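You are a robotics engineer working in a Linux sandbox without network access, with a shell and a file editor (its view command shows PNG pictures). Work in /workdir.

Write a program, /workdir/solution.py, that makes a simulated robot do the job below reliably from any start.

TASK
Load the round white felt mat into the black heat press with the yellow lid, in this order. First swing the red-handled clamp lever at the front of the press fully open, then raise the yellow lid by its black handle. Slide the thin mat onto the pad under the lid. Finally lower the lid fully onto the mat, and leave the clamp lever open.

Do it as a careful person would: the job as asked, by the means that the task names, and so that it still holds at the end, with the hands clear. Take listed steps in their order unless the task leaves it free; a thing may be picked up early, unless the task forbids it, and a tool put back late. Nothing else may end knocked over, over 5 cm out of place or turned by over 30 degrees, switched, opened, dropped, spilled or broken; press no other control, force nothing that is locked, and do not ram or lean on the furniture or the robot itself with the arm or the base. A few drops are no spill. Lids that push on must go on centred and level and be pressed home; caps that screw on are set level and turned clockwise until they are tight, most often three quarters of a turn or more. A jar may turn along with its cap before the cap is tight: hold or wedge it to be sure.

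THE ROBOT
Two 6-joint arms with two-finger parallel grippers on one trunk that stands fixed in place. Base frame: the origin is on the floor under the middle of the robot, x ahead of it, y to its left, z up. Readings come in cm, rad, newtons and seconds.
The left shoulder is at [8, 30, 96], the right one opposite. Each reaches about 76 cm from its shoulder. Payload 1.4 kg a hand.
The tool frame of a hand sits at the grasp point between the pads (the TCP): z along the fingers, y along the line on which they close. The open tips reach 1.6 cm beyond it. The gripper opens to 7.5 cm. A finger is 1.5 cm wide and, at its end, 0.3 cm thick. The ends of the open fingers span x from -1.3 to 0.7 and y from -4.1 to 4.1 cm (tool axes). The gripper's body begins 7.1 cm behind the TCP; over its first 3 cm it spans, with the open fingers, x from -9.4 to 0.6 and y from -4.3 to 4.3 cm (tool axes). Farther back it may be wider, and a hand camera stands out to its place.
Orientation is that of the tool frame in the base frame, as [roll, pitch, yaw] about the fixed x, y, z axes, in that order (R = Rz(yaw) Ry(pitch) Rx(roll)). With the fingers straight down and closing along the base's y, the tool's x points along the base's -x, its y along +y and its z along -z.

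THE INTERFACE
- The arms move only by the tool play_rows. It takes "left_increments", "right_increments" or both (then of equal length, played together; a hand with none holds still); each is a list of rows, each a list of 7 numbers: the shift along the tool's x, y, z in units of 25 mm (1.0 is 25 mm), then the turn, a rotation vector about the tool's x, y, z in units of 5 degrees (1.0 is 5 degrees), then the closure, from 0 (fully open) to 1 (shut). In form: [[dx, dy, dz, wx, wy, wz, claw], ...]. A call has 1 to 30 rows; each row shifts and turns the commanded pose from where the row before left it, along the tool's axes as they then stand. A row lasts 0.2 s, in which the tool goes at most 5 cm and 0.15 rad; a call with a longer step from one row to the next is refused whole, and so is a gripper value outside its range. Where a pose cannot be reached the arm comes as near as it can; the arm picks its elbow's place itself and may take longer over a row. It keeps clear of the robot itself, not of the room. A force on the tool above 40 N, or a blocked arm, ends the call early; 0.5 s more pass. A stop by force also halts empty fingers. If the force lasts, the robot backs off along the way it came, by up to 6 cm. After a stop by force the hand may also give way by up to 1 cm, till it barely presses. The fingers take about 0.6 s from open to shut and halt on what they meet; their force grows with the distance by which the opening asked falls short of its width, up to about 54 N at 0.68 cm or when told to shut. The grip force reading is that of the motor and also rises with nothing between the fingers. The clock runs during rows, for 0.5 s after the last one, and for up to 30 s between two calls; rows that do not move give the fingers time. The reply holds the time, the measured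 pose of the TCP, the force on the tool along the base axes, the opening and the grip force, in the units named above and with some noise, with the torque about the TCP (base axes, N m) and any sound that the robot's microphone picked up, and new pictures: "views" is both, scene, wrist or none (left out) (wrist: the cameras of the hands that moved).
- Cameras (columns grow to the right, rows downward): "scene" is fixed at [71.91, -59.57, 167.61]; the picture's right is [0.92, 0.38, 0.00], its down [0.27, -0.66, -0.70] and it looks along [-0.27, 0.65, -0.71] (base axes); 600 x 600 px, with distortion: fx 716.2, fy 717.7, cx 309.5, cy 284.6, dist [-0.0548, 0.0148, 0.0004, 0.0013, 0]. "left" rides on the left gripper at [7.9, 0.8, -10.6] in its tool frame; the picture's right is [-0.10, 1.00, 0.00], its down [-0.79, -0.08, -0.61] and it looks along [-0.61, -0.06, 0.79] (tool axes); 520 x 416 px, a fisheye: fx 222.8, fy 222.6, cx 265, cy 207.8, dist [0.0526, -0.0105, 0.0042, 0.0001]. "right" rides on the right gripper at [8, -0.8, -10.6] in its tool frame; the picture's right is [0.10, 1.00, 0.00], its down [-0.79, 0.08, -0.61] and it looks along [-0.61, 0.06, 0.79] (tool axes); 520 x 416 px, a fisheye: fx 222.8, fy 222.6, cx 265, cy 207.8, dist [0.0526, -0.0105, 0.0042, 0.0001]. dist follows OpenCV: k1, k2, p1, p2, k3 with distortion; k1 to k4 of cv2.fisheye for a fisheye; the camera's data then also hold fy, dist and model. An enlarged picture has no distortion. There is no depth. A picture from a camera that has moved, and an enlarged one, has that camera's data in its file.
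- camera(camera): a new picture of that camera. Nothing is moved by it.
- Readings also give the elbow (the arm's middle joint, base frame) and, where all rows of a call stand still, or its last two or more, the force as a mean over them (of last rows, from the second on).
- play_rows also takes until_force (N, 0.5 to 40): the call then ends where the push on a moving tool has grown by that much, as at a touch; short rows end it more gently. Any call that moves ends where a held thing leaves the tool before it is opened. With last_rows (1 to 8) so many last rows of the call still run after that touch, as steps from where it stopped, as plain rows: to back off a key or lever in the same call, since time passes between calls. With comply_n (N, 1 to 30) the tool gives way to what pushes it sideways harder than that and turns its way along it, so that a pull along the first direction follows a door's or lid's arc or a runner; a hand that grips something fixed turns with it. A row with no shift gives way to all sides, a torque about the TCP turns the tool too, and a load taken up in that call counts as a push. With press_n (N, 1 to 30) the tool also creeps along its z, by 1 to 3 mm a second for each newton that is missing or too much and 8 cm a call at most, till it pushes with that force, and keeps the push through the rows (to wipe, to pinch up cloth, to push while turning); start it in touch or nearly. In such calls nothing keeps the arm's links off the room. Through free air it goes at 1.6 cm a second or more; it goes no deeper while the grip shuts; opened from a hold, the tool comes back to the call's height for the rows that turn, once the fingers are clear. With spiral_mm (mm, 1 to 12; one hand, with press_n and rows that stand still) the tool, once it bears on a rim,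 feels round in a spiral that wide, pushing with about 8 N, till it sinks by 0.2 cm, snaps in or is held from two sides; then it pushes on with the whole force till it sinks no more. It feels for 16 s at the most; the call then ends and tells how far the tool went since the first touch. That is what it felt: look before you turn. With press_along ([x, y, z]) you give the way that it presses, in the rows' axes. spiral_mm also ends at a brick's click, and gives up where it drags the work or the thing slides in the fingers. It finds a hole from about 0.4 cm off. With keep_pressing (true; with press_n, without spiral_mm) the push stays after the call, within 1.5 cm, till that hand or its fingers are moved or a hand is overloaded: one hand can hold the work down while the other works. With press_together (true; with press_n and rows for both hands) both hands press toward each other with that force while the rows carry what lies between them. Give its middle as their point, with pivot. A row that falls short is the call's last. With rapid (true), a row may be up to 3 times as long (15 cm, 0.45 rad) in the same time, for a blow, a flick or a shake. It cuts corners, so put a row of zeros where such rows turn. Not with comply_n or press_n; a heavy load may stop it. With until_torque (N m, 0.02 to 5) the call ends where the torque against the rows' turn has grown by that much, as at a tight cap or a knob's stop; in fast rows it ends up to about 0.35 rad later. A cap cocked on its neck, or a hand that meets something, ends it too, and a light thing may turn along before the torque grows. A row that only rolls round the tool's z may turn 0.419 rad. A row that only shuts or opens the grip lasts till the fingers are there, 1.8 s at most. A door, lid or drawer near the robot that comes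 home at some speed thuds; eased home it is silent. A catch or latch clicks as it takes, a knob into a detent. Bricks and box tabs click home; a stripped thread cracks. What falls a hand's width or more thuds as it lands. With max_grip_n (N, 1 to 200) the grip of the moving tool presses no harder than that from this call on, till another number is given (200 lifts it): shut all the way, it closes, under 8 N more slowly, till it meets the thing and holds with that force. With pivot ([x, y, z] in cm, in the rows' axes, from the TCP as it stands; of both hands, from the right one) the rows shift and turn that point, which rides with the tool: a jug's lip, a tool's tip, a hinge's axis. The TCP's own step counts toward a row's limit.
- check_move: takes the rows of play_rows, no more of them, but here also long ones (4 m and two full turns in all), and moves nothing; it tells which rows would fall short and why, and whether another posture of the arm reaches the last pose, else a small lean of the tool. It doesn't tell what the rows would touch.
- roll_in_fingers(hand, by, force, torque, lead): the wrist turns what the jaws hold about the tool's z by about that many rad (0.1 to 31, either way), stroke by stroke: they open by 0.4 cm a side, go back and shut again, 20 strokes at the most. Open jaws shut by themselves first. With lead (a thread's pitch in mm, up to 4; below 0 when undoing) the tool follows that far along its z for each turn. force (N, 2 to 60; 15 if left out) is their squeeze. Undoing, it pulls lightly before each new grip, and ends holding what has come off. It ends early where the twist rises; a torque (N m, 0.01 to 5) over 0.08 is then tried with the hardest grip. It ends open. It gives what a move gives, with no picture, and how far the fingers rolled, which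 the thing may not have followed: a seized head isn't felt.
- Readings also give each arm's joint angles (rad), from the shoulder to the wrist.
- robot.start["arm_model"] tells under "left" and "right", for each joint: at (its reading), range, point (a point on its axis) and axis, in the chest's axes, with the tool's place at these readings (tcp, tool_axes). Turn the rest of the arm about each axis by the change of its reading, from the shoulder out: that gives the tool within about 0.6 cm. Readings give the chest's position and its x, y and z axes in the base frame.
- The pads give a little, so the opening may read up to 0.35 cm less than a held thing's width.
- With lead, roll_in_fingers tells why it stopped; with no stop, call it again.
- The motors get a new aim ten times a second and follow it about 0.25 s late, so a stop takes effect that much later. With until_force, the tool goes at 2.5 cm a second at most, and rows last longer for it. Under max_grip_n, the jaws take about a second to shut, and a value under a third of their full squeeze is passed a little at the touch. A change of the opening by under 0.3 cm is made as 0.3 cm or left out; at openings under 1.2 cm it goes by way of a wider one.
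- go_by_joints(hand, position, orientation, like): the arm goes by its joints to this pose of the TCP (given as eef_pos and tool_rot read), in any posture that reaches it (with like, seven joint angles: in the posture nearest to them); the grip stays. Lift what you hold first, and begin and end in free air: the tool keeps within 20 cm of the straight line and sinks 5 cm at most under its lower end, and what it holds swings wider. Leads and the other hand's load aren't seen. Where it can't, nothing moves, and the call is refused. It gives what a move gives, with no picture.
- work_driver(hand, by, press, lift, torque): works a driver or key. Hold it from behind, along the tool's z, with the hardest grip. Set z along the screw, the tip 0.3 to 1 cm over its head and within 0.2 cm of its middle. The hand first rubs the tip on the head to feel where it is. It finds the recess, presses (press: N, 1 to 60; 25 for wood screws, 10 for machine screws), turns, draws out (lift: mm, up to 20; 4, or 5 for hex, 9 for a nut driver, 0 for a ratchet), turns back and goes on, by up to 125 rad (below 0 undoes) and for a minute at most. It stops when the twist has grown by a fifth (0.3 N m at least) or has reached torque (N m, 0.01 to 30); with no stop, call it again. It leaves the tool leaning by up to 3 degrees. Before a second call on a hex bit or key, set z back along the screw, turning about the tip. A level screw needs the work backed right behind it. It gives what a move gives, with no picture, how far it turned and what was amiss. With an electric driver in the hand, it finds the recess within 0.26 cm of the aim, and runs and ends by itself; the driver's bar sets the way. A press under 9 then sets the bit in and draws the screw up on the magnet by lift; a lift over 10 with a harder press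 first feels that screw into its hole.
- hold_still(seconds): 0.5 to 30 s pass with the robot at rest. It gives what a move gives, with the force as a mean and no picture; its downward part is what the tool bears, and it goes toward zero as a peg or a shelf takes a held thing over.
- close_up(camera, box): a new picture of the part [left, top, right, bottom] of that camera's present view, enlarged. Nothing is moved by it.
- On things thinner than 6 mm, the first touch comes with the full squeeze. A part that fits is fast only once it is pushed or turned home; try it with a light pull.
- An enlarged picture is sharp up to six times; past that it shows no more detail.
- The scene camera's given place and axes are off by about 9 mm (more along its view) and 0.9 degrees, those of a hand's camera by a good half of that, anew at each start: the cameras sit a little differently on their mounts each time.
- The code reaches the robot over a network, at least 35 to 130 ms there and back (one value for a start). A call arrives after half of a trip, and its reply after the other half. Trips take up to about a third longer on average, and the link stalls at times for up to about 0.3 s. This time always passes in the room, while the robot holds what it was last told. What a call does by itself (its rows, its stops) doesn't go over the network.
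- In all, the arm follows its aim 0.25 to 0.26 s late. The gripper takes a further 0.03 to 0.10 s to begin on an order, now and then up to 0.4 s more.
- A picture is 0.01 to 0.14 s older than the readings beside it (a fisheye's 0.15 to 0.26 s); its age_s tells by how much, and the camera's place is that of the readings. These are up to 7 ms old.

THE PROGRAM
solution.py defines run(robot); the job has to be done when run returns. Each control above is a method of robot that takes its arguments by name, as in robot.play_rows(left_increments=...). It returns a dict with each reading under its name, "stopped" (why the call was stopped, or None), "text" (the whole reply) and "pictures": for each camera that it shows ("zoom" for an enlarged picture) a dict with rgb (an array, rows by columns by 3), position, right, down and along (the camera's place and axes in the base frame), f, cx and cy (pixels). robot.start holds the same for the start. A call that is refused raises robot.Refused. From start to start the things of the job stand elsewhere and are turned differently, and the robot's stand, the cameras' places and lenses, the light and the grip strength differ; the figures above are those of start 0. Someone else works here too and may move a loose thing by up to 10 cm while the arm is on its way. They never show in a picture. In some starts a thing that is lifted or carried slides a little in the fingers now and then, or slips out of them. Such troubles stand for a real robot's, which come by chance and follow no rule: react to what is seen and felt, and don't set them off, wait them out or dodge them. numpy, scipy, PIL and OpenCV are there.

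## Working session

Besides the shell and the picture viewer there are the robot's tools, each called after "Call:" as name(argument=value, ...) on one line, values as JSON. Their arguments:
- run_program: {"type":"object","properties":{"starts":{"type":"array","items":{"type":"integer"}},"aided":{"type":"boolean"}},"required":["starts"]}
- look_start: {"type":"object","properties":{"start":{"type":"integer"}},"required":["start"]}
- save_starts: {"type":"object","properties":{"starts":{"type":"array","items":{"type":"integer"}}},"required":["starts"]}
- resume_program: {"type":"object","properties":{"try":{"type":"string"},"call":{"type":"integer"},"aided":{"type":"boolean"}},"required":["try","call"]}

Start 0 reads:
time_s: 0.0
left_eef_pos: [30.66, 30.0, 88.48]
left_tool_rot: [3.137, 0.007, 3.133]
left_force: [-0.5, -0.1, -0.9]
left_torque: [0.04, 0.03, -0.04]
left_finger_gap: 7.5
left_gripper_force: 0.0
left_joint angles: [0.005, 0.136, 0.0, 2.065, 0.934, 1.576, -0.005]
left_elbow: [11.59, 29.98, 122.21]
right_eef_pos: [39.67, -30.05, 88.44]
right_tool_rot: [3.136, 0.0, -3.14]
right_force: [0.1, -0.6, 0.8]
right_torque: [0.03, -0.02, 0.01]
right_finger_gap: 7.5
right_gripper_force: 0.1
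right_joint angles: [-0.003, 0.466, 0.0, 1.63, 1.045, 1.566, -0.005]
right_elbow: [19.89, -30.01, 119.6]
chest position: [0.01, 0.02, 96.0]
chest axes: [[1.0, 0.0, 0.0], [0.0, 1.0, 0.0], [0.0, 0.0, 1.0]]
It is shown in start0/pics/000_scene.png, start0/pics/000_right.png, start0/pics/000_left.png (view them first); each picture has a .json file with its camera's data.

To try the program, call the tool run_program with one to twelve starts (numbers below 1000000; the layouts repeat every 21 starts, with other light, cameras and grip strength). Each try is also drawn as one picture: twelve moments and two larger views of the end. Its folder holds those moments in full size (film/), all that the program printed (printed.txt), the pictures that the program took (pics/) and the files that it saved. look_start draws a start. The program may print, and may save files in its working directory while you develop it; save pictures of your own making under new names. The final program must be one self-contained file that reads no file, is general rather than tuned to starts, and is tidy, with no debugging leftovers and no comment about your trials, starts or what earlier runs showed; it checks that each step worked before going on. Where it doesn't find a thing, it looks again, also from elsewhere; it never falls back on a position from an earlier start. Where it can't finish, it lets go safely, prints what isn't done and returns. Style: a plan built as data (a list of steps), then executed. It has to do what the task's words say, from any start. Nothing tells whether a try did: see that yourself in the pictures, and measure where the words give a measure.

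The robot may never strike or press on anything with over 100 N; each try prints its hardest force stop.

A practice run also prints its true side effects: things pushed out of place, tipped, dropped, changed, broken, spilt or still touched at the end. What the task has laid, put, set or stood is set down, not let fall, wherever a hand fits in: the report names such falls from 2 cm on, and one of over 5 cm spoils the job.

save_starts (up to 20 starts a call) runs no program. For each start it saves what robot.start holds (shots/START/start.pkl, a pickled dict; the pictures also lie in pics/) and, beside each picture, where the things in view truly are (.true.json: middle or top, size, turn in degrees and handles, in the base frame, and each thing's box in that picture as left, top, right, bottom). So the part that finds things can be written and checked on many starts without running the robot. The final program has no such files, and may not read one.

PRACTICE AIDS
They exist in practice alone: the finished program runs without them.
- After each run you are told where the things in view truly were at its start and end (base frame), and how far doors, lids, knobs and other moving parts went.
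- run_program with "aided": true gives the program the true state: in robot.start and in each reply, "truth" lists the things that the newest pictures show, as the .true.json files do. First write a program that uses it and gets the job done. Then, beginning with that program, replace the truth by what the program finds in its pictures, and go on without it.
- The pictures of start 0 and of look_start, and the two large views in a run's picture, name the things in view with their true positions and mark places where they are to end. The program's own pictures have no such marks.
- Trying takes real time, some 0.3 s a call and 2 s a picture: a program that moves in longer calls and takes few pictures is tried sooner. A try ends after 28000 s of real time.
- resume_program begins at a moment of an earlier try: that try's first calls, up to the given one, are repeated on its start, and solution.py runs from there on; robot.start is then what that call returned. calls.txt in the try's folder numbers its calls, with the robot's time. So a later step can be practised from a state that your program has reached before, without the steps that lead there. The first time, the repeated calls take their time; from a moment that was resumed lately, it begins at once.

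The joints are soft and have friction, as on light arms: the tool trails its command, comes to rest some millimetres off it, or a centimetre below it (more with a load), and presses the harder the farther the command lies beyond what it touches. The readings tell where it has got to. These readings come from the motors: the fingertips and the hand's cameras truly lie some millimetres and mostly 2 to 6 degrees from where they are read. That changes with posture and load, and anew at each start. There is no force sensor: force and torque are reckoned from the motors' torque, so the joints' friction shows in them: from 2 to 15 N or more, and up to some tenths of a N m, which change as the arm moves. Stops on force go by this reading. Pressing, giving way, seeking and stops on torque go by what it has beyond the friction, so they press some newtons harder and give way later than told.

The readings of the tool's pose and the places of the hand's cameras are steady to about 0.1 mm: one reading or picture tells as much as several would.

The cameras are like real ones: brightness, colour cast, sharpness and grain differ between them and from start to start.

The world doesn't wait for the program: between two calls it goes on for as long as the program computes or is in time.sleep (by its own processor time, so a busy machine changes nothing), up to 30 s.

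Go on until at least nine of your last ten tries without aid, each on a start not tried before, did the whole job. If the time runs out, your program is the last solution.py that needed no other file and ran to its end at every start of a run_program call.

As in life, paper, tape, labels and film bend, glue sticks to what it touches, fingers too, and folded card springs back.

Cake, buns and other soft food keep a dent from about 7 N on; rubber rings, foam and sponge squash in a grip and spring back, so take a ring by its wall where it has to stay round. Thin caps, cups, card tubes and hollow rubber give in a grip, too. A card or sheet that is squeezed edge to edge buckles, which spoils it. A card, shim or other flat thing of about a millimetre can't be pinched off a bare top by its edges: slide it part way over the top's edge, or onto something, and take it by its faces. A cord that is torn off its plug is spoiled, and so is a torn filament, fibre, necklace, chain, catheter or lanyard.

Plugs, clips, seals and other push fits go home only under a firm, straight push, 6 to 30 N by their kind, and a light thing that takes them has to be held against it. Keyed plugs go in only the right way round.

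```bash
cd /workdir && ls -laR . | head -50 && cat start0/pics/*.json
```

```text
.:
total 16
drwxr-xr-x  4 agent agent 4096 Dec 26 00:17 .
drwxr-xr-x 22 root  root  4096 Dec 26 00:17 ..
drwxr-xr-x  2 agent agent 4096 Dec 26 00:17 pics
drwxr-xr-x  3 agent agent 4096 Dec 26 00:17 start0

./pics:
total 8
drwxr-xr-x 2 agent agent 4096 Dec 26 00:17 .
drwxr-xr-x 4 agent agent 4096 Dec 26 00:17 ..

./start0:
total 12
drwxr-xr-x 3 agent agent 4096 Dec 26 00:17 .
drwxr-xr-x 4 agent agent 4096 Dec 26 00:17 ..
drwxr-xr-x 2 agent agent 4096 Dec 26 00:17 pics

./start0/pics:
total 1108
drwxr-xr-x 2 agent agent   4096 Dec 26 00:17 .
drwxr-xr-x 3 agent agent   4096 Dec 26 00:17 ..
-rw-r--r-- 1 agent agent    272 Jan  1  1970 000_left.json
-rw-r--r-- 1 agent agent 301444 Jan  1  1970 000_left.png
-rw-r--r-- 1 agent agent    271 Jan  1  1970 000_right.json
-rw-r--r-- 1 agent agent 295407 Jan  1  1970 000_right.png
-rw-r--r-- 1 agent agent    274 Jan  1  1970 000_scene.json
-rw-r--r-- 1 agent agent 511494 Jan  1  1970 000_scene.png
{"position": [22.65, 30.71, 99.15], "right": [0.1079, 0.9942, 0.0074], "down": [0.7816, -0.0894, 0.6173], "along": [0.6144, -0.0608, -0.7867], "f": 222.8, "cx": 265.0, "cy": 207.8, "fy": 222.6, "dist": [0.0526, -0.0105, 0.0042, 0.0001], "model": "fisheye", "age_s": 0.187}{"position": [31.76, -30.81, 99.08], "right": [-0.0976, 0.9952, 0.007], "down": [0.7862, 0.0729, 0.6136], "along": [0.6102, 0.0653, -0.7896], "f": 222.8, "cx": 265.0, "cy": 207.8, "fy": 222.6, "dist": [0.0526, -0.0105, 0.0042, 0.0001], "model": "fisheye", "age_s": 0.161}{"position": [71.91, -59.57, 167.61], "right": [0.9235, 0.3837, 0.0], "down": [0.2742, -0.6601, -0.6994], "along": [-0.2683, 0.6458, -0.7148], "f": 716.2, "cx": 309.5, "cy": 284.6, "fy": 717.7, "dist": [-0.0548, 0.0148, 0.0004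, 0.0013, 0], "model": "radial", "age_s": 0.108}
```

View /workdir/start0/pics/000_scene.png

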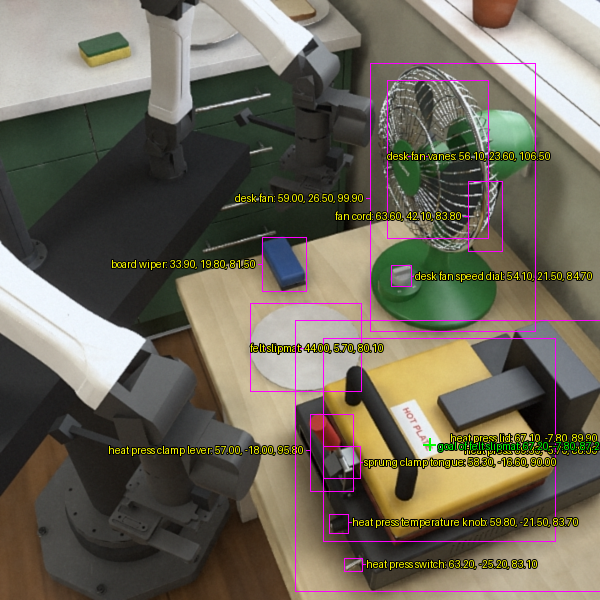

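View /workdir/start0/pics/000_right.png

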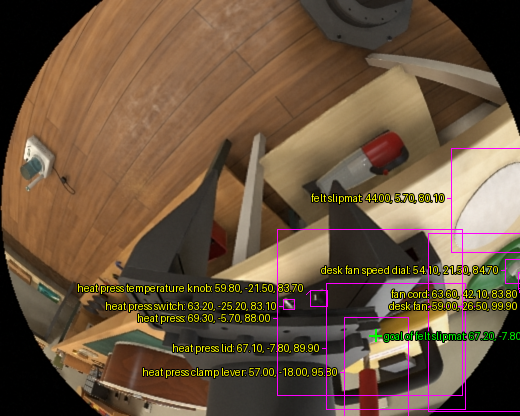

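View /workdir/start0/pics/000_left.png

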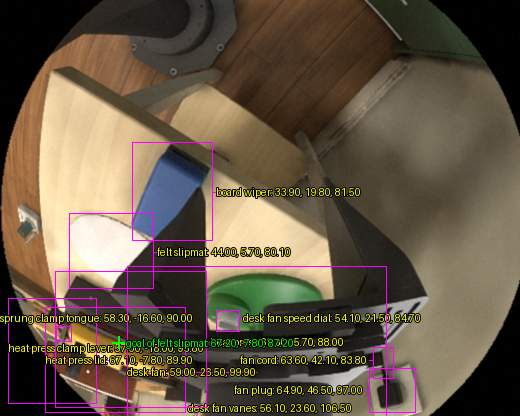

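Call:
save_starts(starts=[0,1,2,3,4,5,6,7,8,9,10,11,12,13,14,15,16,17,18,19])

```text
shots/0: start.pkl, pics/000_scene.true.json, pics/000_right.true.json, pics/000_left.true.json
shots/1: start.pkl, pics/000_scene.true.json, pics/000_right.true.json, pics/000_left.true.json
shots/2: start.pkl, pics/000_scene.true.json, pics/000_right.true.json, pics/000_left.true.json
shots/3: start.pkl, pics/000_scene.true.json, pics/000_right.true.json, pics/000_left.true.json
shots/4: start.pkl, pics/000_scene.true.json, pics/000_right.true.json, pics/000_left.true.json
shots/5: start.pkl, pics/000_scene.true.json, pics/000_right.true.json, pics/000_left.true.json
shots/6: start.pkl, pics/000_scene.true.json, pics/000_right.true.json, pics/000_left.true.json
shots/7: start.pkl, pics/000_scene.true.json, pics/000_right.true.json, pics/000_left.true.json
shots/8: start.pkl, pics/000_scene.true.json, pics/000_right.true.json, pics/000_left.true.json
shots/9: start.pkl, pics/000_scene.true.json, pics/000_right.true.json, pics/000_left.true.json
shots/10: start.pkl, pics/000_scene.true.json, pics/000_right.true.json, pics/000_left.true.json
shots/11: start.pkl, pics/000_scene.true.json, pics/000_right.true.json, pics/000_left.true.json
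shots/12: start.pkl, pics/000_scene.true.json, pics/000_right.true.json, pics/000_left.true.json
shots/13: start.pkl, pics/000_scene.true.json, pics/000_right.true.json, pics/000_left.true.json
shots/14: start.pkl, pics/000_scene.true.json, pics/000_right.true.json, pics/000_left.true.json
shots/15: start.pkl, pics/000_scene.true.json, pics/000_right.true.json, pics/000_left.true.json
shots/16: start.pkl, pics/000_scene.true.json, pics/000_right.true.json, pics/000_left.true.json
shots/17: start.pkl, pics/000_scene.true.json, pics/000_right.true.json, pics/000_left.true.json
shots/18: start.pkl, pics/000_scene.true.json, pics/000_right.true.json, pics/000_left.true.json
shots/19: start.pkl, pics/000_scene.true.json, pics/000_right.true.json, pics/000_left.true.json
```

```bash
cd /workdir && ls -R shots/0 && cat shots/0/pics/000_scene.true.json && python3 -c "
import pickle
d=pickle.load(open('shots/0/start.pkl','rb'))
for k,v in d.items():
    if k=='pictures':
        for c,p in v.items():
            print(c,{a:(b if a!='rgb' else b.shape) for a,b in p.items()})
    else: print(k,v)
"; nproc; free -g; python3 -V; pip list 2>/dev/null
```

```text
shots/0:
pics
start.pkl

shots/0/pics:
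000_left.json
000_left.png
000_left.true.json
000_right.json
000_right.png
000_right.true.json
000_scene.json
000_scene.png
000_scene.true.json
{"time_s": 0.0, "things": [{"name": "heat press clamp lever", "centre": [57.0, -18.0, 95.8], "handles": [[56.4, -18.5, 98.5]], "moves": "turns", "axis": [0.71, -0.71, 0.0], "pivot": [58.1, -16.8, 87.0], "now": -0.0, "shut_open": [0.0, 65.0], "box": [310, 414, 353, 491]}, {"name": "heat press lid", "centre": [67.1, -7.8, 89.9], "handles": [[61.5, -13.4, 97.2]], "moves": "turns", "axis": [-0.71, 0.71, 0.0], "pivot": [77.1, 2.1, 92.0], "now": -0.0, "shut_open": [0.0, 65.0], "box": [323, 338, 555, 541]}, {"name": "felt slipmat", "centre": [44.0, 5.7, 80.1], "size": [17.4, 17.4, 0.3], "yaw": -127.0, "tilt": 0, "foot_top_z": [80.0, 80.3], "box": [250, 303, 361, 391]}, {"name": "heat press pad", "top": [67.2, -7.8, 87.2], "size": [20.0, 20.0], "yaw": -45.0}, {"name": "board wiper", "centre": [33.9, 19.8, 81.5], "size": [10.0, 4.5, 3.0], "yaw": 135.0, "tilt": 0, "foot_top_z": [80.0, 83.0], "box": [262, 237, 306, 291]}, {"name": "heat press temperature knob", "centre": [59.8, -21.5, 83.7], "handles": [[59.7, -21.6, 83.7]], "moves": "turns", "axis": [0.71, 0.71, 0.0], "pivot": [60.5, -20.9, 83.7], "now": -0.0, "shut_open": [-135.0, 135.0], "box": [329, 514, 348, 533]}, {"name": "sprung clamp tongue", "centre": [58.3, -16.6, 90.0], "moves": "slides", "axis": [0.0, 0.0, -1.0], "now": 0.22, "shut_open": [0.0, 0.5], "box": [323, 446, 360, 478]}, {"name": "heat press switch", "centre": [63.2, -25.2, 83.1], "handles": [[62.8, -25.5, 83.0]], "moves": "turns", "axis": [-0.71, 0.71, 0.0], "pivot": [64.0, -24.4, 83.5], "now": -18.0, "shut_open": [-18.0, 18.0], "box": [344, 558, 362, 571]}, {"name": "desk fan speed dial", "centre": [54.1, 21.5, 84.7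], "handles": [[54.1, 21.5, 84.6]], "moves": "turns", "axis": [0.0, 0.0, -1.0], "pivot": [54.1, 21.5, 83.6], "now": 0.0, "shut_open": [0.0, 120.0], "box": [391, 265, 411, 286]}, {"name": "desk fan", "centre": [59.0, 26.5, 99.9], "size": [26.8, 22.0, 39.9], "yaw": -45.0, "tilt": 0, "foot_top_z": [80.0, 119.9], "handles": [[58.7, 26.2, 93.7]], "box": [370, 63, 535, 331]}, {"name": "desk fan vanes", "centre": [56.1, 23.6, 106.5], "moves": "turns", "axis": [0.71, 0.71, 0.0], "pivot": [58.0, 25.5, 106.5], "now": 0.0, "shut_open": [0.0, 180.0], "box": [387, 80, 488, 238]}, {"name": "fan cord", "centre": [63.6, 42.1, 83.8], "corners": [[64.7, 32.2, 81.2], [64.7, 32.2, 81.2], [64.1, 46.2, 86.1], [64.0, 46.2, 84.0]], "top_z": 94.0, "box": [468, 181, 502, 251]}, {"name": "fan plug", "centre": [64.9, 46.5, 97.0], "size": [3.6, 4.0, 4.3], "yaw": -45.0, "tilt": 90, "foot_top_z": [95.0, 99.0]}, {"name": "heat press", "centre": [69.3, -5.7, 88.0], "size": [25.0, 34.0, 16.0], "yaw": -45.0, "tilt": 0, "foot_top_z": [80.0, 96.0], "box": [295, 320, 615, 591]}]}stopped None
text time_s: 0.0
left_eef_pos: [30.66, 30.0, 88.48]
left_tool_rot: [3.137, 0.007, 3.133]
left_force: [-0.5, -0.1, -0.9]
left_torque: [0.04, 0.03, -0.04]
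left_finger_gap: 7.5
left_gripper_force: 0.0
left_joint angles: [0.005, 0.136, 0.0, 2.065, 0.934, 1.576, -0.005]
left_elbow: [11.59, 29.98, 122.21]
right_eef_pos: [39.67, -30.05, 88.44]
right_tool_rot: [3.136, 0.0, -3.14]
right_force: [0.1, -0.6, 0.8]
right_torque: [0.03, -0.02, 0.01]
right_finger_gap: 7.5
right_gripper_force: 0.1
right_joint angles: [-0.003, 0.466, 0.0, 1.63, 1.045, 1.566, -0.005]
right_elbow: [19.89, -30.01, 119.6]
chest position: [0.01, 0.02, 96.0]
chest axes: [[1.0, 0.0, 0.0], [0.0, 1.0, 0.0], [0.0, 0.0, 1.0]]
time_s 0.0
left_eef_pos [30.66, 30.0, 88.48]
left_tool_rot [3.137, 0.007, 3.133]
left_force [-0.5, -0.1, -0.9]
left_torque [0.04, 0.03, -0.04]
left_finger_gap 7.5
left_gripper_force 0.0
left_joint angles [0.005, 0.136, 0.0, 2.065, 0.934, 1.576, -0.005]
left_elbow [11.59, 29.98, 122.21]
right_eef_pos [39.67, -30.05, 88.44]
right_tool_rot [3.136, 0.0, -3.14]
right_force [0.1, -0.6, 0.8]
right_torque [0.03, -0.02, 0.01]
right_finger_gap 7.5
right_gripper_force 0.1
right_joint angles [-0.003, 0.466, 0.0, 1.63, 1.045, 1.566, -0.005]
right_elbow [19.89, -30.01, 119.6]
chest position [0.01, 0.02, 96.0]
chest axes [[1.0, 0.0, 0.0], [0.0, 1.0, 0.0], [0.0, 0.0, 1.0]]
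scene {'position': array([ 71.91, -59.57, 167.61]), 'right': array([0.9235, 0.3837, 0.    ]), 'down': array([ 0.2742, -0.6601, -0.6994]), 'along': array([-0.2683,  0.6458, -0.7148]), 'f': 716.2, 'cx': 309.5, 'cy': 284.6, 'fy': 717.7, 'dist': array([-0.0548,  0.0148,  0.0004,  0.0013,  0.    ]), 'model': 'radial', 'age_s': 0.108, 'rgb': (600, 600, 3)}
right {'position': array([ 31.76, -30.81,  99.08]), 'right': array([-0.0976,  0.9952,  0.007 ]), 'down': array([0.7862, 0.0729, 0.6136]), 'along': array([ 0.6102,  0.0653, -0.7896]), 'f': 222.8, 'cx': 265.0, 'cy': 207.8, 'fy': 222.6, 'dist': array([ 0.0526, -0.0105,  0.0042,  0.0001]), 'model': 'fisheye', 'age_s': 0.161, 'rgb': (416, 520, 3)}
left {'position': array([22.65, 30.71, 99.15]), 'right': array([0.1079, 0.9942, 0.0074]), 'down': array([ 0.7816, -0.0894,  0.6173]), 'along': array([ 0.6144, -0.0608, -0.7867]), 'f': 222.8, 'cx': 265.0, 'cy': 207.8, 'fy': 222.6, 'dist': array([ 0.0526, -0.0105,  0.0042,  0.0001]), 'model': 'fisheye', 'age_s': 0.187, 'rgb': (416, 520, 3)}
arm_model {'left': {'at': [0.00471, 0.13614, 0.0, 2.0649, 0.93427, 1.57621, -0.00471], 'range': [[-2.58309, 3.01942], [-1.53589, 2.05949], [0.0, 0.0], [0.03491, 3.05433], [-1.53589, 1.53589], [0.03491, 3.10669], [-2.05949, 2.05949]], 'point': [[6.0, 30.0, -4.09], [8.0, 29.99, 0.0], [8.0, 29.99, 0.0], [11.58, 29.97, 26.16], [34.91, 29.86, 16.56], [38.91, 29.84, 9.19], [34.98, 29.88, 5.63]], 'axis': [[0.0, 0.0, -1.0], [0.0047, 1.0, 0.0], [0.0, 0.0, 0.0], [0.0047, 1.0, 0.0], [0.0047, 1.0, 0.0], [1.0, -0.0047, 0.0062], [-0.0062, -0.0054, 1.0]], 'slides': [False, False, False, False, False, False, False], 'tcp': [30.66, 30.0, -7.49], 'tool_axes': [[-0.9999, 0.0095, -0.0061], [0.0095, 0.9999, 0.0055], [0.0062, 0.0054, -1.0]]}, 'right': {'at': [-0.00367, 0.46635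, 0.0, 1.63014, 1.04475, 1.56486, -0.00524], 'range': [[-2.58309, 3.01942], [-1.53589, 2.05949], [0.0, 0.0], [0.03491, 3.05433], [-1.53589, 1.53589], [0.03491, 3.10669], [-2.05949, 2.05949]], 'point': [[6.0, -30.0, -4.09], [8.0, -30.0, 0.0], [8.0, -30.0, 0.0], [19.87, -30.05, 23.58], [44.07, -30.14, 16.48], [48.03, -30.16, 9.08], [44.08, -30.12, 5.55]], 'axis': [[0.0, 0.0, 1.0], [0.0037, 1.0, 0.0], [0.0, 0.0, 0.0], [0.0037, 1.0, 0.0], [0.0037, 1.0, 0.0], [-1.0, 0.0037, -0.0003], [0.0003, 0.0059, -1.0]], 'slides': [False, False, False, False, False, False, False], 'tcp': [39.68, -30.05, -7.55], 'tool_axes': [[-1.0, -0.0014, -0.0003], [-0.0014, 1.0, 0.0059], [0.0003, 0.0059, -1.0]]}}
2
               total        used        free      shared  buff/cache   available
Mem:               3           0           3           0           0           3
Swap:              0           0           0
Python 3.13.15
```

Call:
save_starts(starts=[20,21,22,23,24,25,26,27,28,29,30,31,32,33,34,35,36,37,38,39])

```text
shots/20: start.pkl, pics/000_scene.true.json, pics/000_right.true.json, pics/000_left.true.json
shots/21: start.pkl, pics/000_scene.true.json, pics/000_right.true.json, pics/000_left.true.json
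shots/22: start.pkl, pics/000_scene.true.json, pics/000_right.true.json, pics/000_left.true.json
shots/23: start.pkl, pics/000_scene.true.json, pics/000_right.true.json, pics/000_left.true.json
shots/24: start.pkl, pics/000_scene.true.json, pics/000_right.true.json, pics/000_left.true.json
shots/25: start.pkl, pics/000_scene.true.json, pics/000_right.true.json, pics/000_left.true.json
shots/26: start.pkl, pics/000_scene.true.json, pics/000_right.true.json, pics/000_left.true.json
shots/27: start.pkl, pics/000_scene.true.json, pics/000_right.true.json, pics/000_left.true.json
shots/28: start.pkl, pics/000_scene.true.json, pics/000_right.true.json, pics/000_left.true.json
shots/29: start.pkl, pics/000_scene.true.json, pics/000_right.true.json, pics/000_left.true.json
shots/30: start.pkl, pics/000_scene.true.json, pics/000_right.true.json, pics/000_left.true.json
shots/31: start.pkl, pics/000_scene.true.json, pics/000_right.true.json, pics/000_left.true.json
shots/32: start.pkl, pics/000_scene.true.json, pics/000_right.true.json, pics/000_left.true.json
shots/33: start.pkl, pics/000_scene.true.json, pics/000_right.true.json, pics/000_left.true.json
shots/34: start.pkl, pics/000_scene.true.json, pics/000_right.true.json, pics/000_left.true.json
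shots/35: start.pkl, pics/000_scene.true.json, pics/000_right.true.json, pics/000_left.true.json
shots/36: start.pkl, pics/000_scene.true.json, pics/000_right.true.json, pics/000_left.true.json
shots/37: start.pkl, pics/000_scene.true.json, pics/000_right.true.json, pics/000_left.true.json
shots/38: start.pkl, pics/000_scene.true.json, pics/000_right.true.json, pics/000_left.true.json
shots/39: start.pkl, pics/000_scene.true.json, pics/000_right.true.json, pics/000_left.true.json
```

```bash
cd /workdir && cat > summ.py <<'E'
import json,pickle,sys,numpy as np
for s in range(0,24):
    T={}
    for c in ['scene','left','right']:
        for t in json.load(open(f'shots/{s}/pics/000_{c}.true.json'))['things']: T.setdefault(t['name'],t)
    d=pickle.load(open(f'shots/{s}/start.pkl','rb'))
    p=T['heat press pad'];m=T['felt slipmat'];l=T['heat press clamp lever'];li=T['heat press lid'];h=T['heat press']
    print(s,'pad',p['top'],p['size'],p['yaw'],'mat',m['centre'],m['size'],'press',h['size'],h['foot_top_z'],'lev',l['shut_open'],li['shut_open'])
    print('    ',d['left_eef_pos'],d['right_eef_pos'],d['chest position'],d['scene']['position'] if 'scene' in d else d['pictures']['scene']['position'], [(k,v.get('centre')) for k,v in T.items() if not k.startswith('heat') and k not in('felt slipmat','sprung clamp tongue')])
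E
python3 summ.py; python3 -c "import scipy,cv2,numpy;print(scipy.__version__,cv2.__version__,numpy.__version__)"; python3 -c "import matplotlib"; python3 -c "import mujoco"; python3 -c "import torch"; python3 -c "import sklearn"; which gcc
```

```text
0 pad [67.2, -7.8, 87.2] [20.0, 20.0] -45.0 mat [44.0, 5.7, 80.1] [17.4, 17.4, 0.3] press [25.0, 34.0, 16.0] [80.0, 96.0] lev [0.0, 65.0] [0.0, 65.0]
     [30.66, 30.0, 88.48] [39.67, -30.05, 88.44] [0.01, 0.02, 96.0] [ 71.91 -59.57 167.61] [('board wiper', [33.9, 19.8, 81.5]), ('desk fan speed dial', [54.1, 21.5, 84.7]), ('desk fan', [59.0, 26.5, 99.9]), ('desk fan vanes', [56.1, 23.6, 106.5]), ('fan cord', [63.6, 42.1, 83.8]), ('fan plug', [64.9, 46.5, 97.0])]
1 pad [70.7, -4.2, 87.2] [20.0, 20.0] -45.0 mat [46.4, 4.7, 80.1] [17.4, 17.4, 0.3] press [25.0, 34.0, 16.0] [80.0, 96.0] lev [0.0, 65.0] [0.0, 65.0]
     [30.59, 29.98, 88.58] [39.7, -29.98, 88.54] [-0.0, -0.01, 95.99] [ 99.84 -48.9  158.44] [('board wiper', [37.5, 23.3, 81.5]), ('desk fan speed dial', [57.6, 25.1, 84.7]), ('desk fan', [62.6, 30.0, 99.9]), ('desk fan vanes', [59.6, 27.1, 106.5]), ('fan cord', [67.1, 45.6, 83.8]), ('fan plug', [68.5, 50.1, 97.0])]
1.16.1 4.12.0 2.3.5Traceback (most recent call last):
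  File "/workdir/summ.py", line 7, in <module>
    p=T['heat press pad'];m=T['felt slipmat'];l=T['heat press clamp lever'];li=T['heat press lid'];h=T['heat press']
      ~^^^^^^^^^^^^^^^^^^
KeyError: 'heat press pad'
Traceback (most recent call last):
  File "<string>", line 1, in <module>
    import matplotlib
ModuleNotFoundError: No module named 'matplotlib'
Traceback (most recent call last):
  File "<string>", line 1, in <module>
    import torch
ModuleNotFoundError: No module named 'torch'
Traceback (most recent call last):
  File "<string>", line 1, in <module>
    import sklearn
ModuleNotFoundError: No module named 'sklearn'
which: no gcc in (/usr/local/sbin:/usr/local/bin:/usr/sbin:/usr/bin:/sbin:/bin)
```

```bash
cd /workdir && cat > summ.py <<'E'
import json,pickle,sys,numpy as np
for s in range(0,40):
    T={}
    for c in ['scene','left','right']:
        for t in json.load(open(f'shots/{s}/pics/000_{c}.true.json'))['things']: T.setdefault(t['name'],t)
    d=pickle.load(open(f'shots/{s}/start.pkl','rb'))
    g=lambda n,k:T.get(n,{}).get(k)
    print(s,'pad',g('heat press pad','top'),g('heat press pad','size'),g('heat press pad','yaw'),'mat',g('felt slipmat','centre'),g('felt slipmat','size'),'press',g('heat press','centre'),g('heat press','size'),g('heat press','yaw'),g('heat press','foot_top_z'),'lev',g('heat press clamp lever','shut_open'),g('heat press lid','shut_open'))
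    if s<23: print('    ',d['left_eef_pos'],d['right_eef_pos'],d['pictures']['scene']['position'], [(k,v.get('centre')) for k,v in T.items() if not k.startswith('heat') and k not in('felt slipmat','sprung clamp tongue','desk fan speed dial','desk fan vanes','fan cord','fan plug')])
E
python3 summ.py
python3 - <<'E'
from PIL import Image
for k in range(2):
    W=Image.new('RGB',(1600,1200))
    for i in range(12):
        s=k*12+i
        W.paste(Image.open(f'/workdir/shots/{s}/pics/000_scene.png').resize((400,400)),((i%4)*400,(i//4)*400))
    W.save(f'/workdir/m{k}.png')
E
```

```text
0 pad [67.2, -7.8, 87.2] [20.0, 20.0] -45.0 mat [44.0, 5.7, 80.1] [17.4, 17.4, 0.3] press [69.3, -5.7, 88.0] [25.0, 34.0, 16.0] -45.0 [80.0, 96.0] lev [0.0, 65.0] [0.0, 65.0]
     [30.66, 30.0, 88.48] [39.67, -30.05, 88.44] [ 71.91 -59.57 167.61] [('board wiper', [33.9, 19.8, 81.5]), ('desk fan', [59.0, 26.5, 99.9])]
1 pad [70.7, -4.2, 87.2] [20.0, 20.0] -45.0 mat [46.4, 4.7, 80.1] [17.4, 17.4, 0.3] press [72.8, -2.1, 88.0] [25.0, 34.0, 16.0] -45.0 [80.0, 96.0] lev [0.0, 65.0] [0.0, 65.0]
     [30.59, 29.98, 88.58] [39.7, -29.98, 88.54] [ 99.84 -48.9  158.44] [('board wiper', [37.5, 23.3, 81.5]), ('desk fan', [62.6, 30.0, 99.9])]
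2 pad None None None mat [40.3, -28.5, 80.1] [17.4, 17.4, 0.3] press [55.0, -53.0, 88.0] [25.0, 34.0, 16.0] -90.0 [80.0, 96.0] lev [0.0, 65.0] [0.0, 65.0]
     [39.37, 29.86, 89.16] [18.71, -62.35, 88.64] [ 60.18  55.93 173.6 ] [('side plate', [54.0, 57.8, 92.0]), ('board wiper', [48.0, -10.0, 81.5]), ('top tea unit drawer', [54.9, 67.5, 78.7]), ('guitar tuner button', [33.5, -100.2, 99.1])]
3 pad None None None mat [46.0, 7.4, 80.1] [17.4, 17.4, 0.3] press [72.8, -2.1, 88.0] [25.0, 34.0, 16.0] -45.0 [80.0, 96.0] lev [0.0, 65.0] [0.0, 65.0]
     [30.56, 30.05, 88.5] [39.72, -30.04, 88.45] [ 23.56  59.01 171.55] [('board wiper', [37.5, 23.3, 81.5]), ('desk fan', [62.6, 30.0, 99.9])]
4 pad [67.2, -7.8, 87.2] [20.0, 20.0] -45.0 mat [45.0, 3.7, 80.1] [17.4, 17.4, 0.3] press [69.3, -5.7, 88.0] [25.0, 34.0, 16.0] -45.0 [80.0, 96.0] lev [0.0, 65.0] [0.0, 65.0]
     [30.77, 30.03, 88.64] [39.83, -29.69, 88.48] [ 88.52 -53.58 161.08] [('board wiper', [33.9, 19.8, 81.5]), ('desk fan', [59.0, 26.5, 99.9])]
5 pad [67.2, -7.8, 87.2] [20.0, 20.0] -45.0 mat [48.8, 5.9, 80.1] [17.4, 17.4, 0.3] press [69.3, -5.7, 88.0] [25.0, 34.0, 16.0] -45.0 [80.0, 96.0] lev [0.0, 65.0] [0.0, 65.0]
     [30.52, 29.96, 88.45] [39.6, -30.0, 88.41] [ 22.2   44.6  179.84] [('board wiper', [33.9, 19.8, 81.5]), ('desk fan', [59.0, 26.5, 99.9])]
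6 pad None None None mat [44.8, 5.5, 80.1] [17.4, 17.4, 0.3] press [69.3, -5.7, 88.0] [25.0, 34.0, 16.0] -45.0 [80.0, 96.0] lev [0.0, 65.0] [0.0, 65.0]
     [30.61, 30.07, 88.51] [39.81, -30.06, 88.45] [ 20.03  57.01 169.27] [('board wiper', [33.9, 19.8, 81.5]), ('desk fan', [59.0, 26.5, 99.9])]
7 pad None None None mat [45.3, 4.5, 80.1] [17.4, 17.4, 0.3] press [69.3, -5.7, 88.0] [25.0, 34.0, 16.0] -45.0 [80.0, 96.0] lev [0.0, 65.0] [0.0, 65.0]
     [30.64, 30.15, 88.96] [39.82, -29.96, 88.55] [ 22.76  57.46 169.91] [('board wiper', [33.9, 19.8, 81.5]), ('desk fan', [59.2, 26.7, 100.0])]
8 pad [70.7, -4.2, 87.2] [20.0, 20.0] -45.0 mat [46.7, 9.8, 80.1] [17.4, 17.4, 0.3] press [72.8, -2.1, 88.0] [25.0, 34.0, 16.0] -45.0 [80.0, 96.0] lev [0.0, 65.0] [0.0, 65.0]
     [30.7, 29.79, 88.58] [39.8, -30.03, 88.54] [ 93.01 -46.22 167.22] [('board wiper', [37.5, 23.3, 81.5]), ('desk fan', [62.6, 30.0, 99.9])]
9 pad [52.0, -53.0, 87.2] [20.0, 20.0] -90.0 mat [49.1, -27.2, 80.1] [17.4, 17.4, 0.3] press [55.0, -53.0, 88.0] [25.0, 34.0, 16.0] -90.0 [80.0, 96.0] lev [0.0, 65.0] [0.0, 65.0]
     [39.89, 29.98, 88.54] [18.95, -62.85, 89.04] [ 68.35 -91.09 167.87] [('sponge', [32.0, 54.8, 92.6]), ('side plate', [54.0, 57.8, 92.0]), ('board wiper', [48.0, -10.0, 81.5]), ('top tea unit drawer', [54.9, 67.5, 78.7]), ('slice of bread', [75.1, 57.8, 92.3])]
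10 pad [52.0, -53.0, 87.2] [20.0, 20.0] -90.0 mat [41.3, -29.0, 80.1] [17.4, 17.4, 0.3] press [55.0, -53.0, 88.0] [25.0, 34.0, 16.0] -90.0 [80.0, 96.0] lev [0.0, 65.0] [0.0, 65.0]
     [39.69, 29.92, 88.59] [18.68, -62.36, 88.68] [ 49.36 -93.31 171.38] [('sponge', [32.0, 54.8, 92.6]), ('side plate', [54.0, 57.8, 92.0]), ('board wiper', [48.0, -10.0, 81.5]), ('top tea unit drawer', [54.9, 67.5, 78.7])]
11 pad None None None mat [44.5, 4.1, 80.1] [17.4, 17.4, 0.3] press [69.3, -5.7, 88.0] [25.0, 34.0, 16.0] -45.0 [80.0, 96.0] lev [0.0, 65.0] [0.0, 65.0]
     [30.28, 29.8, 88.67] [39.71, -30.26, 88.42] [ 13.11  45.07 176.26] [('board wiper', [33.9, 19.8, 81.5]), ('desk fan', [59.0, 26.5, 99.9])]
12 pad None None None mat [41.0, 8.2, 80.1] [17.4, 17.4, 0.3] press [69.3, 1.4, 88.0] [25.0, 34.0, 16.0] -45.0 [80.0, 96.0] lev [0.0, 65.0] [0.0, 65.0]
     [30.69, 30.06, 88.57] [39.85, -29.66, 88.47] [ 90.26 -52.92 157.18] [('board wiper', [33.9, 26.9, 81.5]), ('desk fan', [59.0, 33.6, 99.9])]
13 pad None None None mat [40.4, 1.5, 80.1] [17.4, 17.4, 0.3] press [69.3, -5.7, 88.0] [25.0, 34.0, 16.0] -45.0 [80.0, 96.0] lev [0.0, 65.0] [0.0, 65.0]
     [30.67, 30.29, 88.63] [39.87, -29.96, 88.56] [ 94.23  16.11 177.53] [('board wiper', [33.9, 19.8, 81.5]), ('desk fan', [59.0, 26.5, 99.9])]
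14 pad None None None mat [48.6, 6.2, 80.1] [17.4, 17.4, 0.3] press [69.3, -5.7, 88.0] [25.0, 34.0, 16.0] -45.0 [80.0, 96.0] lev [0.0, 65.0] [0.0, 65.0]
     [30.46, 29.87, 88.54] [39.75, -30.26, 88.45] [ 14.71  42.47 178.54] [('board wiper', [33.9, 19.8, 81.5]), ('desk fan', [59.0, 26.5, 99.9])]
15 pad None None None mat [47.6, -27.7, 80.1] [17.4, 17.4, 0.3] press [55.0, -53.0, 88.0] [25.0, 34.0, 16.0] -90.0 [80.0, 96.0] lev [0.0, 65.0] [0.0, 65.0]
     [39.67, 30.24, 88.53] [18.84, -62.66, 89.13] [ 39.91  48.46 184.64] [('side plate', [54.0, 57.8, 92.0]), ('top tea unit drawer', [54.9, 67.5, 78.7]), ('board wiper', [48.0, -10.0, 81.5]), ('guitar tuner button', [33.5, -100.2, 99.1]), ('slice of bread', [75.1, 57.8, 92.3])]
16 pad None None None mat [40.8, -28.5, 80.1] [17.4, 17.4, 0.3] press [55.0, -53.0, 88.0] [25.0, 34.0, 16.0] -90.0 [80.0, 96.0] lev [0.0, 65.0] [0.0, 65.0]
     [39.78, 29.99, 88.59] [18.97, -62.66, 89.04] [ 66.31  61.87 163.74] [('side plate', [54.0, 57.8, 92.0]), ('board wiper', [48.0, -10.0, 81.5]), ('top tea unit drawer', [54.9, 67.5, 78.7]), ('guitar tuner button', [33.5, -100.2, 99.1])]
17 pad None None None mat [41.3, 8.3, 80.1] [17.4, 17.4, 0.3] press [69.3, 1.4, 88.0] [25.0, 34.0, 16.0] -45.0 [80.0, 96.0] lev [0.0, 65.0] [0.0, 65.0]
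     [30.53, 30.2, 88.47] [39.63, -30.3, 88.41] [ 42.58  61.73 172.15] [('board wiper', [33.9, 26.9, 81.5]), ('desk fan', [59.0, 33.6, 99.9])]
18 pad None None None mat [44.5, 2.7, 80.1] [17.4, 17.4, 0.3] press [72.8, -2.1, 88.0] [25.0, 34.0, 16.0] -45.0 [80.0, 96.0] lev [0.0, 65.0] [0.0, 65.0]
     [30.55, 29.99, 88.42] [39.95, -30.3, 88.39] [ 38.47  57.06 176.57] [('board wiper', [37.5, 23.3, 81.5]), ('desk fan', [62.6, 30.0, 99.9])]
19 pad [70.7, -4.2, 87.2] [20.0, 20.0] -45.0 mat [48.4, 9.5, 80.1] [17.4, 17.4, 0.3] press [72.8, -2.1, 88.0] [25.0, 34.0, 16.0] -45.0 [80.0, 96.0] lev [0.0, 65.0] [0.0, 65.0]
     [30.66, 30.03, 88.48] [39.67, -30.32, 88.42] [ 58.36 -63.57 169.24] [('board wiper', [37.5, 23.3, 81.5]), ('desk fan', [62.6, 30.0, 99.9])]
20 pad [70.7, -4.2, 87.2] [20.0, 20.0] -45.0 mat [43.3, 5.1, 80.1] [17.4, 17.4, 0.3] press [72.8, -2.1, 88.0] [25.0, 34.0, 16.0] -45.0 [80.0, 96.0] lev [0.0, 65.0] [0.0, 65.0]
     [30.62, 30.02, 88.52] [39.7, -29.88, 88.45] [ 93.69 -54.46 159.01] [('board wiper', [37.5, 23.3, 81.5]), ('desk fan', [62.6, 30.0, 99.9])]
21 pad None None None mat [44.0, 5.7, 80.1] [17.4, 17.4, 0.3] press [69.3, -5.7, 88.0] [25.0, 34.0, 16.0] -45.0 [80.0, 96.0] lev [0.0, 65.0] [0.0, 65.0]
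     [30.69, 29.96, 88.52] [39.68, -30.08, 88.45] [  8.51  51.1  169.14] [('board wiper', [33.9, 19.8, 81.5]), ('desk fan', [59.0, 26.5, 99.9])]
22 pad None None None mat [46.4, 4.7, 80.1] [17.4, 17.4, 0.3] press [72.8, -2.1, 88.0] [25.0, 34.0, 16.0] -45.0 [80.0, 96.0] lev [0.0, 65.0] [0.0, 65.0]
     [30.65, 30.01, 88.49] [39.63, -30.32, 88.43] [ 78.55 -64.81 159.35] [('board wiper', [37.5, 23.3, 81.5]), ('desk fan', [62.6, 30.0, 99.9])]
23 pad None None None mat [40.3, -28.5, 80.1] [17.4, 17.4, 0.3] press [55.0, -53.0, 88.0] [25.0, 34.0, 16.0] -90.0 [80.0, 96.0] lev [0.0, 65.0] [0.0, 65.0]
24 pad [70.7, -4.2, 87.2] [20.0, 20.0] -45.0 mat [46.0, 7.4, 80.1] [17.4, 17.4, 0.3] press [72.8, -2.1, 88.0] [25.0, 34.0, 16.0] -45.0 [80.0, 96.0] lev [0.0, 65.0] [0.0, 65.0]
25 pad None None None mat [45.0, 3.7, 80.1] [17.4, 17.4, 0.3] press [69.3, -5.7, 88.0] [25.0, 34.0, 16.0] -45.0 [80.0, 96.0] lev [0.0, 65.0] [0.0, 65.0]
26 pad None None None mat [48.8, 5.9, 80.1] [17.4, 17.4, 0.3] press [69.3, -5.7, 88.0] [25.0, 34.0, 16.0] -45.0 [80.0, 96.0] lev [0.0, 65.0] [0.0, 65.0]
27 pad None None None mat [44.8, 5.5, 80.1] [17.4, 17.4, 0.3] press [69.3, -5.7, 88.0] [25.0, 34.0, 16.0] -45.0 [80.0, 96.0] lev [0.0, 65.0] [0.0, 65.0]
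28 pad None None None mat [45.3, 4.5, 80.1] [17.4, 17.4, 0.3] press [69.3, -5.7, 88.0] [25.0, 34.0, 16.0] -45.0 [80.0, 96.0] lev [0.0, 65.0] [0.0, 65.0]
29 pad None None None mat [46.7, 9.8, 80.1] [17.4, 17.4, 0.3] press [72.8, -2.1, 88.0] [25.0, 34.0, 16.0] -45.0 [80.0, 96.0] lev [0.0, 65.0] [0.0, 65.0]
30 pad None None None mat [49.1, -27.2, 80.1] [17.4, 17.4, 0.3] press [55.0, -53.0, 88.0] [25.0, 34.0, 16.0] -90.0 [80.0, 96.0] lev [0.0, 65.0] [0.0, 65.0]
31 pad None None None mat [41.3, -29.0, 80.1] [17.4, 17.4, 0.3] press [55.0, -53.0, 88.0] [25.0, 34.0, 16.0] -90.0 [80.0, 96.0] lev [0.0, 65.0] [0.0, 65.0]
32 pad [67.2, -7.8, 87.2] [20.0, 20.0] -45.0 mat [44.5, 4.1, 80.1] [17.4, 17.4, 0.3] press [69.3, -5.7, 88.0] [25.0, 34.0, 16.0] -45.0 [80.0, 96.0] lev [0.0, 65.0] [0.0, 65.0]
33 pad [67.2, -0.7, 87.2] [20.0, 20.0] -45.0 mat [41.0, 8.2, 80.1] [17.4, 17.4, 0.3] press [69.3, 1.4, 88.0] [25.0, 34.0, 16.0] -45.0 [80.0, 96.0] lev [0.0, 65.0] [0.0, 65.0]
34 pad None None None mat [40.4, 1.5, 80.1] [17.4, 17.4, 0.3] press [69.3, -5.7, 88.0] [25.0, 34.0, 16.0] -45.0 [80.0, 96.0] lev [0.0, 65.0] [0.0, 65.0]
35 pad [67.2, -7.8, 87.2] [20.0, 20.0] -45.0 mat [48.6, 6.2, 80.1] [17.4, 17.4, 0.3] press [69.3, -5.7, 88.0] [25.0, 34.0, 16.0] -45.0 [80.0, 96.0] lev [0.0, 65.0] [0.0, 65.0]
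36 pad None None None mat [47.6, -27.7, 80.1] [17.4, 17.4, 0.3] press [55.0, -53.0, 88.0] [25.0, 34.0, 16.0] -90.0 [80.0, 96.0] lev [0.0, 65.0] [0.0, 65.0]
37 pad None None None mat [40.8, -28.5, 80.1] [17.4, 17.4, 0.3] press [55.0, -53.0, 88.0] [25.0, 34.0, 16.0] -90.0 [80.0, 96.0] lev [0.0, 65.0] [0.0, 65.0]
38 pad None None None mat [41.3, 8.3, 80.1] [17.4, 17.4, 0.3] press [69.3, 1.4, 88.0] [25.0, 34.0, 16.0] -45.0 [80.0, 96.0] lev [0.0, 65.0] [0.0, 65.0]
39 pad None None None mat [44.5, 2.7, 80.1] [17.4, 17.4, 0.3] press [72.8, -2.1, 88.0] [25.0, 34.0, 16.0] -45.0 [80.0, 96.0] lev [0.0, 65.0] [0.0, 65.0]
```

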